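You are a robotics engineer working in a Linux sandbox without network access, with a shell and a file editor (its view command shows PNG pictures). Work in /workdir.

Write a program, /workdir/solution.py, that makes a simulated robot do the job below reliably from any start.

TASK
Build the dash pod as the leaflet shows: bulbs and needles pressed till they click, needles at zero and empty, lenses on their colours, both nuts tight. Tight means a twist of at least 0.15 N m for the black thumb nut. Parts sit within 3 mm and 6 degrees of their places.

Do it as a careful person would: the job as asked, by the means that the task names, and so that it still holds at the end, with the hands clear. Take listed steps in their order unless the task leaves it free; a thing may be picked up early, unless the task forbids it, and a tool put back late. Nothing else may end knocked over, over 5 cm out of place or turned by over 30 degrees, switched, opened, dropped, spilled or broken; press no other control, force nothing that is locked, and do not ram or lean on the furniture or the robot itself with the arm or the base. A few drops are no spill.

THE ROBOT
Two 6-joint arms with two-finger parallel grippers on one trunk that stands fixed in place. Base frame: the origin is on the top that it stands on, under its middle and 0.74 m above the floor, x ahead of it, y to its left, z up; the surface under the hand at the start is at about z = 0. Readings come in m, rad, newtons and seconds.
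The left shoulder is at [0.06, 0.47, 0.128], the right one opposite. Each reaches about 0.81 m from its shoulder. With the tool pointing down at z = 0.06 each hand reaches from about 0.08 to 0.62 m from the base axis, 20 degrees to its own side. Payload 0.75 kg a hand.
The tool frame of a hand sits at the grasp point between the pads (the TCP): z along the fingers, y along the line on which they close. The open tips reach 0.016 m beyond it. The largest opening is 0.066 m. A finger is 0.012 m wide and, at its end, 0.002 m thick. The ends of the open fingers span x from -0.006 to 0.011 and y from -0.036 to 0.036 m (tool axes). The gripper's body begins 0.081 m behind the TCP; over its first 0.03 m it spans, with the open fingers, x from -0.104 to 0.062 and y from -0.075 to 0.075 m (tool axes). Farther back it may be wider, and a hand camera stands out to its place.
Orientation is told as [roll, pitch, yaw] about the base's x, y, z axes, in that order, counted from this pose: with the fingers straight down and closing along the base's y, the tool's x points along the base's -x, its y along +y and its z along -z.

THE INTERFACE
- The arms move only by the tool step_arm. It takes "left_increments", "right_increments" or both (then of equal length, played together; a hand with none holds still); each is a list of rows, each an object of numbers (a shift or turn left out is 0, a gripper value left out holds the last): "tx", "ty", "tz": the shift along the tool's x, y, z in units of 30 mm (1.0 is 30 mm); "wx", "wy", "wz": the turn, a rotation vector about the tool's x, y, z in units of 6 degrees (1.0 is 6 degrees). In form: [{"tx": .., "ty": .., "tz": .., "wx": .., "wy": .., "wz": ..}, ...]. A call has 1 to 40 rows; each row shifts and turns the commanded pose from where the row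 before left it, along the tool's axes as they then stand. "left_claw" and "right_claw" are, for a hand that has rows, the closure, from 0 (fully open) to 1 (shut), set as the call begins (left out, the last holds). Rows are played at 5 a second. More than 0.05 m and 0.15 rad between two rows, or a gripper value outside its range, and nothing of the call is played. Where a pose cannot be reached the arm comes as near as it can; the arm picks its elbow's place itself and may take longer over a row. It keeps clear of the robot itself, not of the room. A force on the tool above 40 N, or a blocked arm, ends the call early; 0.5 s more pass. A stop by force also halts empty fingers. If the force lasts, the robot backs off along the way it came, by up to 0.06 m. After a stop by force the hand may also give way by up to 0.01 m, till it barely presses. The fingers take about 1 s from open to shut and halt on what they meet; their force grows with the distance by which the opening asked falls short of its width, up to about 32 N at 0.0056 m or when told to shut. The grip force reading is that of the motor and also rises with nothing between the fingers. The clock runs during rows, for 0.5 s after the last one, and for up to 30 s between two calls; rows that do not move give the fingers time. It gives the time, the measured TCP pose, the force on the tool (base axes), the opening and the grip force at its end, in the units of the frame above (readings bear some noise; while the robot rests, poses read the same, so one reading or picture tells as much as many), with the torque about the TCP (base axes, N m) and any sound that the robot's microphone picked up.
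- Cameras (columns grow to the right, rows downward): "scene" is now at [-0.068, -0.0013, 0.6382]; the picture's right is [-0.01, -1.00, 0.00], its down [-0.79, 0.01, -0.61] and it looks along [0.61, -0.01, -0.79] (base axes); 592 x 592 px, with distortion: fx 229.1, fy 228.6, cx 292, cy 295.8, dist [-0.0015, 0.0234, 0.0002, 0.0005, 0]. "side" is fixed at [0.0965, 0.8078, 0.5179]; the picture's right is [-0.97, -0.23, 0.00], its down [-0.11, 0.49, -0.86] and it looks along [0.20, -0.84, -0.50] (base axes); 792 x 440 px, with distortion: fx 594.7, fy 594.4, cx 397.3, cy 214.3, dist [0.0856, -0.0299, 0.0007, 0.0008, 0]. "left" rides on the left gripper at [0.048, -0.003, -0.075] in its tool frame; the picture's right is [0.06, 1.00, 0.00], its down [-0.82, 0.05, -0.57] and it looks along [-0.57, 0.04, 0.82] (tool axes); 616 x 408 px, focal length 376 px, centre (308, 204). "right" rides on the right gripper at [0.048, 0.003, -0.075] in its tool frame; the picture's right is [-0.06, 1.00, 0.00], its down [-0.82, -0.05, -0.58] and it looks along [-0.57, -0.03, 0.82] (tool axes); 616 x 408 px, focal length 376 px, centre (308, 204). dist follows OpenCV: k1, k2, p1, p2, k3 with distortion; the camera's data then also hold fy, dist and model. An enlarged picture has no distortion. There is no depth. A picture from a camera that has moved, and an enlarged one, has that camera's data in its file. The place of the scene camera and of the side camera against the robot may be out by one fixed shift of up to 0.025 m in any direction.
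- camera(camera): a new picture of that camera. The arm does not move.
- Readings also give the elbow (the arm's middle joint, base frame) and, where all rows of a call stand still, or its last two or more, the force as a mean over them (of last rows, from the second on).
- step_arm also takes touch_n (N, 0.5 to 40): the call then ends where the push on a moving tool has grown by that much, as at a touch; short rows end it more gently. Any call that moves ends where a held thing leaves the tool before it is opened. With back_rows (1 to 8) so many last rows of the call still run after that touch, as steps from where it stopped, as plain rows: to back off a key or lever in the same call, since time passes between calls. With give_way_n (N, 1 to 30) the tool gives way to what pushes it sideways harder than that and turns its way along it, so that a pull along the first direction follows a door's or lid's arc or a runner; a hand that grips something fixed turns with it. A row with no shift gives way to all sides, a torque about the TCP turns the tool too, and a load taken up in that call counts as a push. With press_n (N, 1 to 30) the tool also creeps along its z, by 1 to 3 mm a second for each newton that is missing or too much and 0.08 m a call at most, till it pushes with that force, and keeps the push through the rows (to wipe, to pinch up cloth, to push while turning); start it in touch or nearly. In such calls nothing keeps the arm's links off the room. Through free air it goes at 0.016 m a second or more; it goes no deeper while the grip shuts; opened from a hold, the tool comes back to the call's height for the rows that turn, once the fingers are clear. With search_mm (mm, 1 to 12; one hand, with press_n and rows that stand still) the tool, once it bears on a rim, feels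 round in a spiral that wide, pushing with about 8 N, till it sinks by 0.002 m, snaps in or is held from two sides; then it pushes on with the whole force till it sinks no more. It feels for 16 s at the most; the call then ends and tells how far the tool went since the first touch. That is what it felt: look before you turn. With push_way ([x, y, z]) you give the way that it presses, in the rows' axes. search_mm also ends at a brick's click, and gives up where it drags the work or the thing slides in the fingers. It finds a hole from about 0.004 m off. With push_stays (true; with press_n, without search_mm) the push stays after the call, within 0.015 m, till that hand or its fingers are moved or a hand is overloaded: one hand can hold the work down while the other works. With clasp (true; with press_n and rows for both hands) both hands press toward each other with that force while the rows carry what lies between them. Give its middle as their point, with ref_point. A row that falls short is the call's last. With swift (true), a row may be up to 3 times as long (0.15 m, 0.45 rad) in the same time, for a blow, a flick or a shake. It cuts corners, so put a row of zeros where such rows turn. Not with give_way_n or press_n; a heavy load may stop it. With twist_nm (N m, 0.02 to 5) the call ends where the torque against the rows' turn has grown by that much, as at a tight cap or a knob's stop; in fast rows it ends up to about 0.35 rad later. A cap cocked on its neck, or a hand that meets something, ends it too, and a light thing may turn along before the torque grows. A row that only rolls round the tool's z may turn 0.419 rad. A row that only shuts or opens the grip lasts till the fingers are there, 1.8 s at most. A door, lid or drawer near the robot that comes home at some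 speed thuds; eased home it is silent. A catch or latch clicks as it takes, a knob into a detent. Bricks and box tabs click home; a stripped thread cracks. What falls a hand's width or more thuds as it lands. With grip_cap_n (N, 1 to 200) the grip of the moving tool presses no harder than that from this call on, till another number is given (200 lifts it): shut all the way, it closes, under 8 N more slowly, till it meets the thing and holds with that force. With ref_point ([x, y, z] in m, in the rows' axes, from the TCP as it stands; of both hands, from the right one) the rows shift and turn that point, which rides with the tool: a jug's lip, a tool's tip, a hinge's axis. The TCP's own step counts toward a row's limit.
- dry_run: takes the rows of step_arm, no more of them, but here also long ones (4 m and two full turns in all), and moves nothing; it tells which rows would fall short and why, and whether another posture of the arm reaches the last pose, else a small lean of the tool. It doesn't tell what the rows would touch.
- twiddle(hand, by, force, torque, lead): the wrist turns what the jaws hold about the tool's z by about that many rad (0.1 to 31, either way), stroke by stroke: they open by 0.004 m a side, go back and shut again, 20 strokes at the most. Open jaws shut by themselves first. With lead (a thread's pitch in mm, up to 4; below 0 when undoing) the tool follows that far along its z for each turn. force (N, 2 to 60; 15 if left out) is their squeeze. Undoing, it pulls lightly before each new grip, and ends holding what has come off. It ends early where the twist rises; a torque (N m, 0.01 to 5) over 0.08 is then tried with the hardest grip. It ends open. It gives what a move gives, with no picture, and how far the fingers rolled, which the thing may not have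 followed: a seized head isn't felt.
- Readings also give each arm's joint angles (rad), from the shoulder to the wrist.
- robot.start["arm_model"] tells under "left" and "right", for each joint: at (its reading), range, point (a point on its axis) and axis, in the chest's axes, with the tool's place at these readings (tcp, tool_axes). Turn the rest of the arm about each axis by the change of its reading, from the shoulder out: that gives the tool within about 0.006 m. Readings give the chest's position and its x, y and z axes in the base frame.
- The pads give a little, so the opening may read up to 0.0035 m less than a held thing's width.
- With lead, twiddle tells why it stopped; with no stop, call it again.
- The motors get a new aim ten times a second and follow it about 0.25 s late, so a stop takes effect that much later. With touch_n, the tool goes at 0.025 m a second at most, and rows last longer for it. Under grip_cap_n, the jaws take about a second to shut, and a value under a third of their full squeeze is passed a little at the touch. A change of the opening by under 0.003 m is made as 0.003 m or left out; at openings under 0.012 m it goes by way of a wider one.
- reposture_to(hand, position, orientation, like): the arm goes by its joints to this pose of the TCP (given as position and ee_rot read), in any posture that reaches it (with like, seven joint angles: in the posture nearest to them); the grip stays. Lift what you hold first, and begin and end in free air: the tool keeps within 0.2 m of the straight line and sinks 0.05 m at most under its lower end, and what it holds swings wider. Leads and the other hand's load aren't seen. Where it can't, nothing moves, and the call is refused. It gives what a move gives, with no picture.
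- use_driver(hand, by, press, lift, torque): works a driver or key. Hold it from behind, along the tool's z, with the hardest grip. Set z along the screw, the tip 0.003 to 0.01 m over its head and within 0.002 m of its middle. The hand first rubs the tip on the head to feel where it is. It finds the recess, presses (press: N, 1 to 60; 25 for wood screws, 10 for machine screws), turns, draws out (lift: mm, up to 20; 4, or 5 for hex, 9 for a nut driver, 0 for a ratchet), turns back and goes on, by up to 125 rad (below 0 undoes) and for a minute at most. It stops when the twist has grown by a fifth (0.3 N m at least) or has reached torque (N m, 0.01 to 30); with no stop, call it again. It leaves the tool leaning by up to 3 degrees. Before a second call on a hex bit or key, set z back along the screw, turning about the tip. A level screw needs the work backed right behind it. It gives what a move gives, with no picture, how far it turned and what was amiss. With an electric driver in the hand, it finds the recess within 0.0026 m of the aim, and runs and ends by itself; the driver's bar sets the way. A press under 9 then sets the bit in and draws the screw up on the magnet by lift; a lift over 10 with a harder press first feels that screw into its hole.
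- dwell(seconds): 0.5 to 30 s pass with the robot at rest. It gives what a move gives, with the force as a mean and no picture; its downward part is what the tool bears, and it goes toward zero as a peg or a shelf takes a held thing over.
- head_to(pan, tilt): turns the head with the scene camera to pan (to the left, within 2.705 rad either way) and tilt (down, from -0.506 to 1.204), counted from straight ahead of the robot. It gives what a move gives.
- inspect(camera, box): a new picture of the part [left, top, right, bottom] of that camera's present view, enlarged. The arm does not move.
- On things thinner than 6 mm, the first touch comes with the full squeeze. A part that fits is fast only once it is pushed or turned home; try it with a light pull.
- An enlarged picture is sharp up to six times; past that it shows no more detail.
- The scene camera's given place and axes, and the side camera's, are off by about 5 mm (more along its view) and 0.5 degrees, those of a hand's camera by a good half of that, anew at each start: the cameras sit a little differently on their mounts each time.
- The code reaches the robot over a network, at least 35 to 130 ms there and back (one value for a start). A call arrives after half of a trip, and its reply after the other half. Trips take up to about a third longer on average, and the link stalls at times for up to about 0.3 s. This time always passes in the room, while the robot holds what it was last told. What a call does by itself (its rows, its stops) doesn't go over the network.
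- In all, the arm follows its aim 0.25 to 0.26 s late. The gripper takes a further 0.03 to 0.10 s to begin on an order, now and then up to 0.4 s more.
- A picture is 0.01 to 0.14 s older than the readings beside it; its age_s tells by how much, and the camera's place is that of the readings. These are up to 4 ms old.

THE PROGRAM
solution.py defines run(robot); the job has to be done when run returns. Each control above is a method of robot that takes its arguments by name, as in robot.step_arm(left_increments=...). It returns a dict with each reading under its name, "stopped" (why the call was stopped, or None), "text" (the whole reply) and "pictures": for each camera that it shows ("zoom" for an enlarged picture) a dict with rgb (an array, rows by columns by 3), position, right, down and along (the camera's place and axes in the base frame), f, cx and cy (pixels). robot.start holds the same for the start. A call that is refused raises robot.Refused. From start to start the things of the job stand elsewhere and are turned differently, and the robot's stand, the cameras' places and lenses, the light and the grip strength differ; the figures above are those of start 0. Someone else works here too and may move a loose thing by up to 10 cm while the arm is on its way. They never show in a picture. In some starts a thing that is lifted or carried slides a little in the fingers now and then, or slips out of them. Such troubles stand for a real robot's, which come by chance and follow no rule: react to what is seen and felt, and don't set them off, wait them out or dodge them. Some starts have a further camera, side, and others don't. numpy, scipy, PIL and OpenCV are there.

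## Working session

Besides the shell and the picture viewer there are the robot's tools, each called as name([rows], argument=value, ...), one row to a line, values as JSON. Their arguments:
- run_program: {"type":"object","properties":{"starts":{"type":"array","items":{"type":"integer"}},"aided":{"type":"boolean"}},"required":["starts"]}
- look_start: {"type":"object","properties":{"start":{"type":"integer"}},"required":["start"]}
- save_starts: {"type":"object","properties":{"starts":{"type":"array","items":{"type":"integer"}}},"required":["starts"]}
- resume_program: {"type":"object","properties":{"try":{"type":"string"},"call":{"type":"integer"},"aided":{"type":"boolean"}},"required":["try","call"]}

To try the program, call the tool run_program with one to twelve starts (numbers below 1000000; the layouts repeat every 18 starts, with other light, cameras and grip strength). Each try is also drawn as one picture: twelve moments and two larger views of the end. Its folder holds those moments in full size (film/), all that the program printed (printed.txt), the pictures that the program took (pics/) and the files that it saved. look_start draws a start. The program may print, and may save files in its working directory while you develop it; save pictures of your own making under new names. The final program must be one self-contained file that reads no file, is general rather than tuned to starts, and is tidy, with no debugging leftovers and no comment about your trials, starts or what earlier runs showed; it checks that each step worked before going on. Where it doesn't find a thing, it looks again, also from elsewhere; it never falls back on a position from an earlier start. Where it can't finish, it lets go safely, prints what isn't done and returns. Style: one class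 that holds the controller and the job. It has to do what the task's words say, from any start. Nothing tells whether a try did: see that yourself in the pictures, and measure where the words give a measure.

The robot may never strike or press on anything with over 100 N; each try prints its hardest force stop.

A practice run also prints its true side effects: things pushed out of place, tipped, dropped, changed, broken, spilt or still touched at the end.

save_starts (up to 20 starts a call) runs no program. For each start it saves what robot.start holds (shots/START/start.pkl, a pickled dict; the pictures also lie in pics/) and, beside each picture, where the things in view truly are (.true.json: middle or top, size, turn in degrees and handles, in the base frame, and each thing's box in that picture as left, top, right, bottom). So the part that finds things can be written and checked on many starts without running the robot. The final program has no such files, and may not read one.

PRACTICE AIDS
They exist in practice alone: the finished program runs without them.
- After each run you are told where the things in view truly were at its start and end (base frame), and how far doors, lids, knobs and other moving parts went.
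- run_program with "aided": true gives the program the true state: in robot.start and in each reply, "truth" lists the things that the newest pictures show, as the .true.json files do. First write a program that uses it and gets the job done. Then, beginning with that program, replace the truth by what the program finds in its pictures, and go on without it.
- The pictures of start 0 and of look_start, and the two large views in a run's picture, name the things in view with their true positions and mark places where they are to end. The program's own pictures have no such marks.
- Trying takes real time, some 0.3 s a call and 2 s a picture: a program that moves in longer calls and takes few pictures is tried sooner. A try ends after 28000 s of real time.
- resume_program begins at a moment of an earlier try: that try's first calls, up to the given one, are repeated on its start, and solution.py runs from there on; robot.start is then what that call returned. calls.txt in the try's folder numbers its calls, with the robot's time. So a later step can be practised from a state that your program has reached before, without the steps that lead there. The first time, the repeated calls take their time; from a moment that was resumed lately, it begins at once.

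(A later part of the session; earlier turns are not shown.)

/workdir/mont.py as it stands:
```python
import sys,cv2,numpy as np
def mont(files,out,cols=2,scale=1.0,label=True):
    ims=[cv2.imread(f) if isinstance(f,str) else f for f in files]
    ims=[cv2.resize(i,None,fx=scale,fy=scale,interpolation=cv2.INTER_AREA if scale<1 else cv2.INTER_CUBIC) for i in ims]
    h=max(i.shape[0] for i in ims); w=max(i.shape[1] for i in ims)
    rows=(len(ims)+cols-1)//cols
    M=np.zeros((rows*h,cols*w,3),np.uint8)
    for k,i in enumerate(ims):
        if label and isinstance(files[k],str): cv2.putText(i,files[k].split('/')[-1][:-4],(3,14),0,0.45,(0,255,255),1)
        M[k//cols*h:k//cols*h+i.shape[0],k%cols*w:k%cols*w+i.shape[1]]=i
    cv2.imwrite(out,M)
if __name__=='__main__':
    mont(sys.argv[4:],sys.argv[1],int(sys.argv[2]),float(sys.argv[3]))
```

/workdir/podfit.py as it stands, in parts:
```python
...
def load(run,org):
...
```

```bash
cd /workdir && cat > vv.py <<'E'
import pickle,sys,cv2,numpy as np
from mont import mont
V=[]
for s in (0,4,13):
    for e in pickle.load(open(f'runs/016_start{s}/log.pkl','rb')):
        if e['kind']=='view': e['s']=s; V.append(e)
if __name__=='__main__':
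    for i,e in enumerate(V): print(i,e['s'],e['tag'],e['truth']['tilt'],e['truth'].get('yaw'),np.round(e['truth']['c']),e['pic']['rgb'].shape,round(e['pic']['f']),np.round(e['pose'][:3,2],2))
E
python3 vv.py
```

```text
0 0 red lamp lens 0 93.0 [ 33. 338.  27.] (408, 616, 3) 1110 [-0.01 -0.   -1.  ]
1 0 red lamp lens 0 93.0 [ 33. 338.  27.] (408, 616, 3) 1111 [ 0.64 -0.6  -0.48]
2 0 red lamp lens 0 93.0 [ 33. 338.  27.] (408, 616, 3) 1110 [-0.49  0.71 -0.5 ]
3 0 speedometer 0 -90.0 [ 60. 193.  27.] (408, 616, 3) 522 [-0. -0. -1.]
4 0 speedometer 0 -90.0 [ 60. 193.  27.] (408, 616, 3) 522 [-0.28 -0.83 -0.48]
5 0 speedometer 0 -90.0 [ 60. 193.  27.] (408, 616, 3) 522 [ 0.15  0.86 -0.49]
6 0 fuel gauge 26 -56.0 [107. 362.  23.] (408, 616, 3) 749 [ 0.   -0.01 -1.  ]
7 0 fuel gauge 26 -56.0 [107. 362.  23.] (408, 616, 3) 749 [-0.28 -0.83 -0.48]
8 0 fuel gauge 26 -56.0 [107. 362.  23.] (408, 616, 3) 748 [ 0.14  0.86 -0.5 ]
9 0 dash bulb 90 176.0 [-75. 302.  18.] (408, 616, 3) 1434 [-0. -0. -1.]
10 0 dash bulb 90 176.0 [-75. 302.  18.] (408, 616, 3) 1434 [-0.27 -0.83 -0.48]
11 0 dash bulb 90 176.0 [-75. 302.  18.] (408, 616, 3) 1434 [ 0.3   0.81 -0.5 ]
12 0 dash bulb 180 180.0 [-154.  275.   12.] (408, 616, 3) 1434 [ 0. -0. -1.]
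13 0 dash bulb 180 180.0 [-154.  275.   12.] (408, 616, 3) 1434 [ 0.84  0.25 -0.49]
14 0 dash bulb 180 180.0 [-154.  275.   12.] (408, 616, 3) 1434 [-0.84 -0.15 -0.52]
15 0 dash bulb 0 -90.0 [-100.  225.   25.] (408, 616, 3) 1434 [-0.01 -0.01 -1.  ]
16 0 dash bulb 0 -90.0 [-100.  225.   25.] (408, 616, 3) 1434 [-0.28 -0.83 -0.48]
17 0 dash bulb 0 -90.0 [-100.  225.   25.] (408, 616, 3) 1436 [ 0.15  0.86 -0.49]
18 0 stud 0 None [26 96 55] (408, 616, 3) 861 [-0.  0. -1.]
19 0 stud 0 None [26 96 55] (408, 616, 3) 860 [-0.27 -0.83 -0.49]
20 0 stud 0 None [26 96 55] (408, 616, 3) 860 [ 0.56  0.66 -0.49]
21 0 sock 0 None [-27  51  34] (408, 616, 3) 1148 [-0.  0. -1.]
22 0 sock 0 None [-27  51  34] (408, 616, 3) 1148 [ 0.64 -0.59 -0.49]
23 0 sock 0 None [-27  51  34] (408, 616, 3) 1148 [-0.67  0.27 -0.69]
24 0 dash pod cover 0 -90.0 [  61. -238.   34.] (408, 616, 3) 383 [-0.    0.01 -1.  ]
25 0 dash pod cover 0 -90.0 [  61. -238.   34.] (408, 616, 3) 383 [ 0.64 -0.59 -0.49]
26 0 dash pod cover 0 -90.0 [  61. -238.   34.] (408, 616, 3) 383 [-0.48  0.73 -0.5 ]
27 0 long needle 0 52.0 [-114. -121.   17.] (408, 616, 3) 1378 [ 0.01  0.01 -1.  ]
28 0 long needle 0 52.0 [-114. -121.   17.] (408, 616, 3) 1378 [ 0.84  0.25 -0.48]
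29 0 long needle 0 52.0 [-114. -121.   17.] (408, 616, 3) 1378 [-0.8  -0.31 -0.5 ]
30 0 short needle 0 -90.0 [ -95. -221.   17.] (408, 616, 3) 1564 [ 0.01  0.   -1.  ]
31 0 short needle 0 -90.0 [ -95. -221.   17.] (408, 616, 3) 1566 [ 0.84  0.25 -0.48]
32 0 short needle 0 -90.0 [ -95. -221.   17.] (408, 616, 3) 1564 [-0.06 -0.85 -0.53]
33 0 black thumb nut 0 -90.0 [-100. -275.   19.] (408, 616, 3) 1434 [ 0.01  0.01 -1.  ]
34 0 black thumb nut 0 -90.0 [-100. -275.   19.] (408, 616, 3) 1436 [ 0.84  0.25 -0.48]
35 0 black thumb nut 0 -90.0 [-100. -275.   19.] (408, 616, 3) 1436 [-0.66 -0.08 -0.75]
36 0 stud 0 None [ 26 -96  55] (408, 616, 3) 860 [ 0. -0. -1.]
37 0 stud 0 None [ 26 -96  55] (408, 616, 3) 860 [ 0.64 -0.6  -0.49]
38 0 stud 0 None [ 26 -96  55] (408, 616, 3) 860 [-0.47  0.72 -0.5 ]
39 0 sock 0 None [-27 -51  34] (408, 616, 3) 1148 [ 0.   -0.01 -1.  ]
40 0 sock 0 None [-27 -51  34] (408, 616, 3) 1148 [ 0.84  0.25 -0.49]
41 0 sock 0 None [-27 -51  34] (408, 616, 3) 1147 [-0.74 -0.25 -0.62]
42 4 red lamp lens 90 1.0 [ 18. 373.  10.] (408, 616, 3) 1111 [-0.   -0.01 -1.  ]
43 4 red lamp lens 90 1.0 [ 18. 373.  10.] (408, 616, 3) 1110 [-0.29 -0.83 -0.48]
44 4 red lamp lens 90 1.0 [ 18. 373.  10.] (408, 616, 3) 1110 [ 0.14  0.81 -0.57]
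45 4 speedometer 0 -90.0 [ 60. 193.  27.] (408, 616, 3) 522 [-0. -0. -1.]
46 4 speedometer 0 -90.0 [ 60. 193.  27.] (408, 616, 3) 522 [ 0.14  0.86 -0.49]
47 4 speedometer 0 -90.0 [ 60. 193.  27.] (408, 616, 3) 522 [-0.32 -0.8  -0.51]
48 4 fuel gauge 0 88.0 [ 98. 270.  27.] (408, 616, 3) 748 [-0. -0. -1.]
49 4 fuel gauge 0 88.0 [ 98. 270.  27.] (408, 616, 3) 748 [ 0.64 -0.6  -0.48]
50 4 fuel gauge 0 88.0 [ 98. 270.  27.] (408, 616, 3) 748 [-0.23  0.59 -0.77]
51 4 dash bulb 90 1.0 [-101.  343.   18.] (408, 616, 3) 1434 [-0.01 -0.01 -1.  ]
52 4 dash bulb 90 1.0 [-101.  343.   18.] (408, 616, 3) 1434 [-0.27 -0.84 -0.47]
53 4 dash bulb 90 1.0 [-101.  343.   18.] (408, 616, 3) 1434 [ 0.24  0.77 -0.59]
54 4 stud 0 None [26 96 55] (408, 616, 3) 860 [ 0. -0. -1.]
55 4 stud 0 None [26 96 55] (408, 616, 3) 861 [-0.27 -0.83 -0.48]
56 4 stud 0 None [26 96 55] (408, 616, 3) 860 [ 0.15  0.86 -0.49]
57 4 sock 0 None [-27  51  34] (408, 616, 3) 1148 [ 0. -0. -1.]
58 4 sock 0 None [-27  51  34] (408, 616, 3) 1148 [ 0.64 -0.59 -0.49]
59 4 sock 0 None [-27  51  34] (408, 616, 3) 1148 [-0.23  0.79 -0.57]
60 4 dash pod cover 0 -90.0 [  61. -238.   34.] (408, 616, 3) 383 [-0.  0. -1.]
61 4 dash pod cover 0 -90.0 [  61. -238.   34.] (408, 616, 3) 383 [ 0.64 -0.59 -0.49]
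62 4 dash pod cover 0 -90.0 [  61. -238.   34.] (408, 616, 3) 383 [-0.49  0.73 -0.49]
63 4 long needle 0 -90.0 [-101. -164.   17.] (408, 616, 3) 1376 [ 0.01  0.   -1.  ]
64 4 long needle 0 -90.0 [-101. -164.   17.] (408, 616, 3) 1378 [ 0.84  0.25 -0.48]
65 4 long needle 0 -90.0 [-101. -164.   17.] (408, 616, 3) 1378 [-0.67  0.08 -0.74]
66 4 short needle 0 -90.0 [ -64. -206.   17.] (408, 616, 3) 1564 [ 0.01  0.01 -1.  ]
67 4 short needle 0 -90.0 [ -64. -206.   17.] (408, 616, 3) 1564 [ 0.46  0.73 -0.5 ]
68 4 short needle 0 -90.0 [ -64. -206.   17.] (408, 616, 3) 1564 [ 0.13 -0.84 -0.53]
69 4 black thumb nut 0 44.0 [ -91. -322.   19.] (408, 616, 3) 1434 [ 0.01  0.01 -1.  ]
70 4 black thumb nut 0 44.0 [ -91. -322.   19.] (408, 616, 3) 1434 [ 0.84  0.25 -0.48]
71 4 black thumb nut 0 44.0 [ -91. -322.   19.] (408, 616, 3) 1434 [-0.62  0.56 -0.55]
72 4 stud 0 None [ 26 -96  55] (408, 616, 3) 861 [ 0.   -0.01 -1.  ]
73 4 stud 0 None [ 26 -96  55] (408, 616, 3) 861 [ 0.64 -0.6  -0.48]
74 4 stud 0 None [ 26 -96  55] (408, 616, 3) 861 [-0.47  0.72 -0.51]
75 4 sock 0 None [-27 -51  34] (408, 616, 3) 1148 [ 0. -0. -1.]
76 4 sock 0 None [-27 -51  34] (408, 616, 3) 1148 [ 0.84  0.25 -0.48]
77 4 sock 0 None [-27 -51  34] (408, 616, 3) 1148 [-0.7   0.47 -0.54]
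78 13 red lamp lens 0 -90.0 [-35. 316.  27.] (408, 616, 3) 1111 [-0.   -0.01 -1.  ]
79 13 red lamp lens 0 -90.0 [-35. 316.  27.] (408, 616, 3) 1110 [ 0.15  0.86 -0.49]
80 13 red lamp lens 0 -90.0 [-35. 316.  27.] (408, 616, 3) 1111 [ 0.06 -0.88 -0.48]
81 13 speedometer 0 -81.0 [ 83. 174.  27.] (408, 616, 3) 522 [-0.01 -0.   -1.  ]
82 13 speedometer 0 -81.0 [ 83. 174.  27.] (408, 616, 3) 522 [ 0.63 -0.6  -0.49]
83 13 speedometer 0 -81.0 [ 83. 174.  27.] (408, 616, 3) 522 [ 0.38  0.77 -0.52]
84 13 fuel gauge 0 145.0 [ 35. 323.  27.] (408, 616, 3) 748 [-0.   -0.01 -1.  ]
85 13 fuel gauge 0 145.0 [ 35. 323.  27.] (408, 616, 3) 749 [-0.28 -0.83 -0.48]
86 13 fuel gauge 0 145.0 [ 35. 323.  27.] (408, 616, 3) 748 [ 0.15  0.86 -0.49]
87 13 dash bulb 90 9.0 [-72. 321.  18.] (408, 616, 3) 1434 [ 0.   -0.01 -1.  ]
88 13 dash bulb 90 9.0 [-72. 321.  18.] (408, 616, 3) 1434 [-0.28 -0.83 -0.48]
89 13 dash bulb 90 9.0 [-72. 321.  18.] (408, 616, 3) 1434 [ 0.31  0.81 -0.5 ]
90 13 dash bulb 0 -90.0 [-100.  265.   25.] (408, 616, 3) 1434 [ 0. -0. -1.]
91 13 dash bulb 0 -90.0 [-100.  265.   25.] (408, 616, 3) 1436 [ 0.83  0.25 -0.49]
92 13 dash bulb 0 -90.0 [-100.  265.   25.] (408, 616, 3) 1436 [-0.75 -0.03 -0.66]
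93 13 dash bulb 126 152.0 [-150.  167.    9.] (408, 616, 3) 1434 [ 0.01 -0.01 -1.  ]
94 13 dash bulb 126 152.0 [-150.  167.    9.] (408, 616, 3) 1434 [ 0.84  0.26 -0.49]
95 13 dash bulb 126 152.0 [-150.  167.    9.] (408, 616, 3) 1434 [-0.59 -0.46 -0.66]
96 13 stud 0 None [26 96 55] (408, 616, 3) 860 [ 0.   -0.01 -1.  ]
97 13 stud 0 None [26 96 55] (408, 616, 3) 861 [-0.27 -0.83 -0.48]
98 13 stud 0 None [26 96 55] (408, 616, 3) 860 [ 0.64  0.56 -0.52]
99 13 sock 0 None [-27  51  34] (408, 616, 3) 1148 [ 0.  0. -1.]
100 13 sock 0 None [-27  51  34] (408, 616, 3) 1148 [ 0.64 -0.59 -0.49]
101 13 sock 0 None [-27  51  34] (408, 616, 3) 1147 [-0.72 -0.47 -0.51]
102 13 dash pod cover 6 9.0 [ 143. -309.   31.] (408, 616, 3) 383 [-0.01  0.   -1.  ]
103 13 dash pod cover 6 9.0 [ 143. -309.   31.] (408, 616, 3) 383 [ 0.63 -0.59 -0.5 ]
104 13 dash pod cover 6 9.0 [ 143. -309.   31.] (408, 616, 3) 383 [-0.49  0.73 -0.49]
105 13 long needle 0 -7.0 [-157. -129.    5.] (408, 616, 3) 1376 [ 0.01 -0.   -1.  ]
106 13 long needle 0 -7.0 [-157. -129.    5.] (408, 616, 3) 1378 [ 0.44 -0.76 -0.49]
107 13 long needle 0 -7.0 [-157. -129.    5.] (408, 616, 3) 1378 [-0.23  0.79 -0.57]
108 13 short needle 0 111.0 [ -65. -192.   17.] (408, 616, 3) 1564 [ 0.   -0.01 -1.  ]
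109 13 short needle 0 111.0 [ -65. -192.   17.] (408, 616, 3) 1564 [ 0.15  0.86 -0.48]
110 13 short needle 0 111.0 [ -65. -192.   17.] (408, 616, 3) 1564 [-0.31 -0.79 -0.53]
111 13 black thumb nut 90 96.0 [-158. -266.   12.] (408, 616, 3) 1434 [ 0.01 -0.   -1.  ]
112 13 black thumb nut 90 96.0 [-158. -266.   12.] (408, 616, 3) 1434 [ 0.64 -0.59 -0.49]
113 13 black thumb nut 90 96.0 [-158. -266.   12.] (408, 616, 3) 1434 [-0.47  0.73 -0.49]
114 13 black thumb nut 180 3.0 [ -27. -386.    7.] (408, 616, 3) 1434 [-0.    0.01 -1.  ]
115 13 black thumb nut 180 3.0 [ -27. -386.    7.] (408, 616, 3) 1434 [ 0.15  0.87 -0.47]
116 13 black thumb nut 180 3.0 [ -27. -386.    7.] (408, 616, 3) 1434 [ 0.18 -0.79 -0.58]
117 13 stud 0 None [ 26 -96  55] (408, 616, 3) 861 [ 0.    0.01 -1.  ]
118 13 stud 0 None [ 26 -96  55] (408, 616, 3) 860 [ 0.64 -0.59 -0.49]
119 13 stud 0 None [ 26 -96  55] (408, 616, 3) 861 [-0.68  0.55 -0.49]
120 13 sock 0 None [-27 -51  34] (408, 616, 3) 1148 [ 0.01  0.   -1.  ]
121 13 sock 0 None [-27 -51  34] (408, 616, 3) 1148 [ 0.84  0.25 -0.48]
122 13 sock 0 None [-27 -51  34] (408, 616, 3) 1147 [-0.76 -0.32 -0.56]
```

```bash
cd /workdir && cat > m1.py <<'E'
import sys
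from vv import *
ids=[int(a) for a in sys.argv[3:]]
ims=[]
for i in ids:
    im=np.ascontiguousarray(V[i]['pic']['rgb'][:,:,::-1]); cv2.putText(im,str(i),(3,16),0,.6,(0,0,255),2); ims.append(im)
mont(ims,'tmp/m.png',int(sys.argv[1]),float(sys.argv[2]))
E
python3 m1.py 3 0.8 9 10 11 12 13 14 15 16 17 93 94 95; cp tmp/m.png tmp/m1.png;  python3 m1.py 3 0.8 0 1 2 42 43 44 21 22 23 18 19 20; cp tmp/m.png tmp/m2.png
```

```text
(no output)
```

View /workdir/tmp/m1.png

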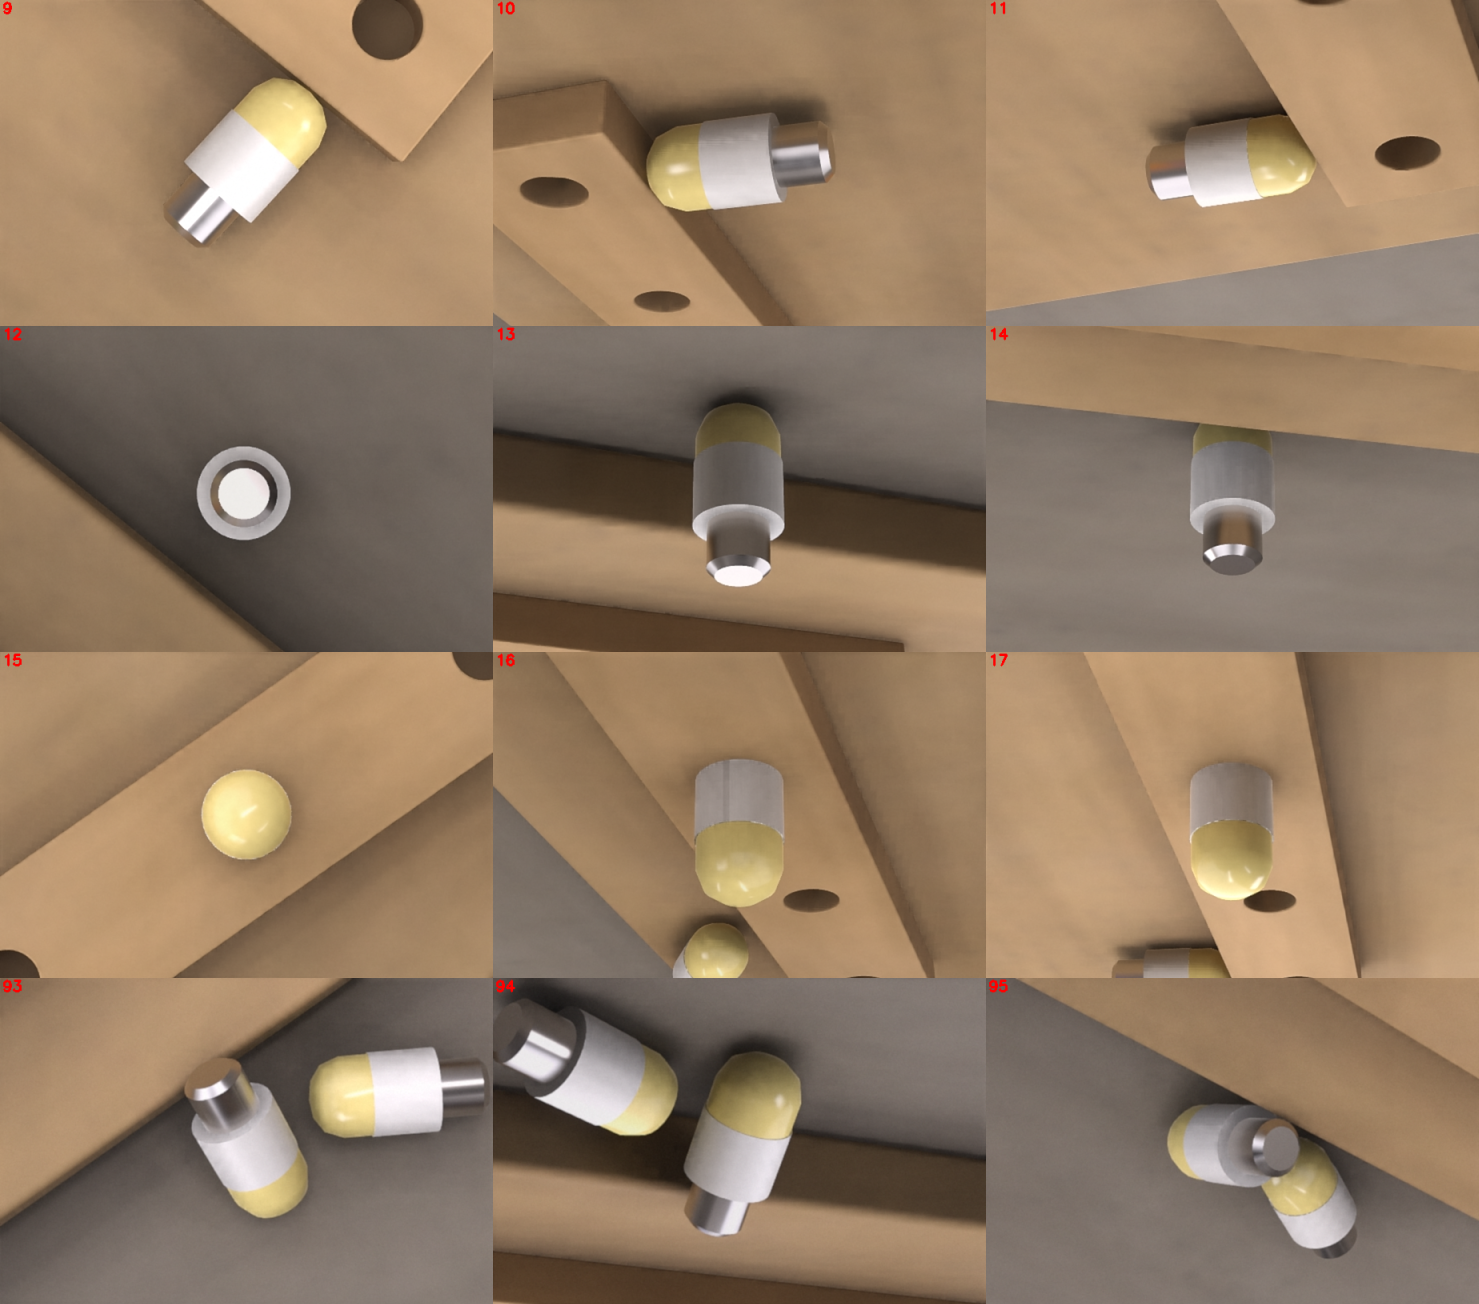

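View /workdir/tmp/m2.png

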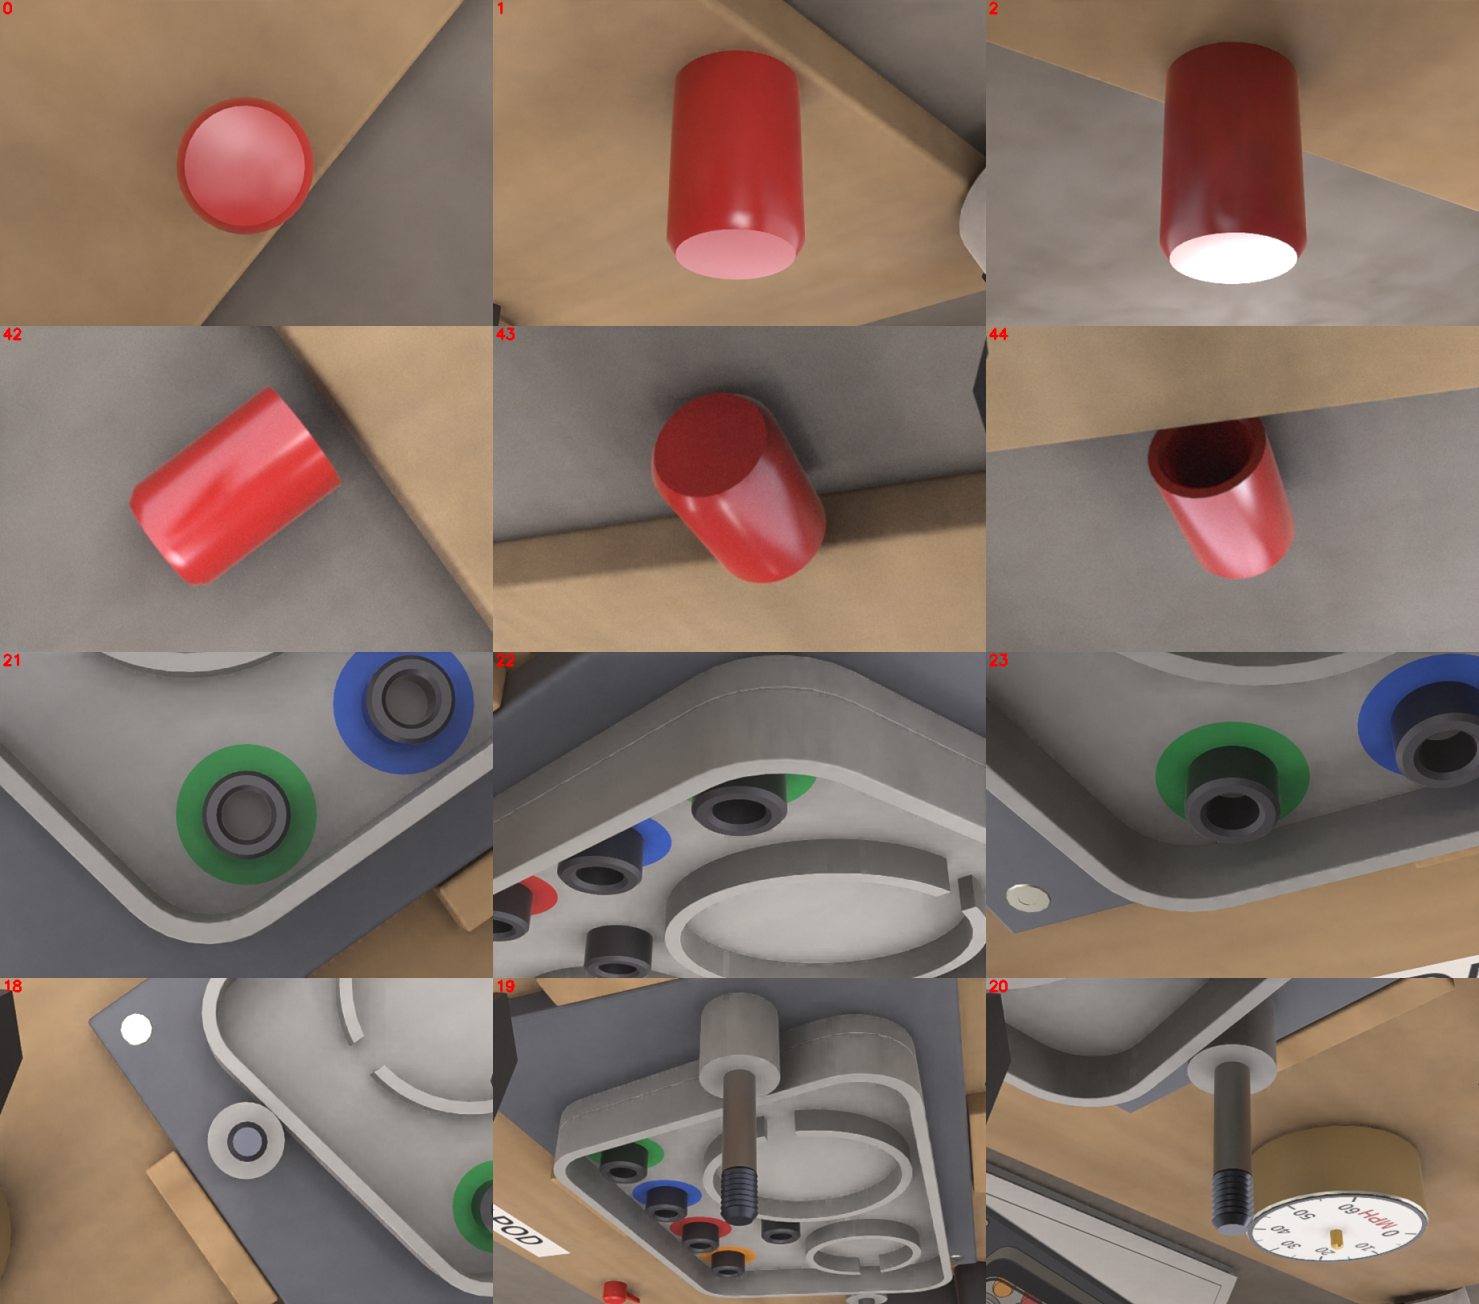

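```bash
cd /workdir && python3 m1.py 3 0.8 3 4 5 6 7 8 48 49 50 81 82 83; cp tmp/m.png tmp/m1.png;  python3 m1.py 3 0.8 27 28 29 30 31 32 33 34 35 111 112 113 114 115 116; cp tmp/m.png tmp/m2.png; python3 m1.py 2 1.2 24 25 26 102 103 104; cp tmp/m.png tmp/m3.png
```

```text
(no output)
```

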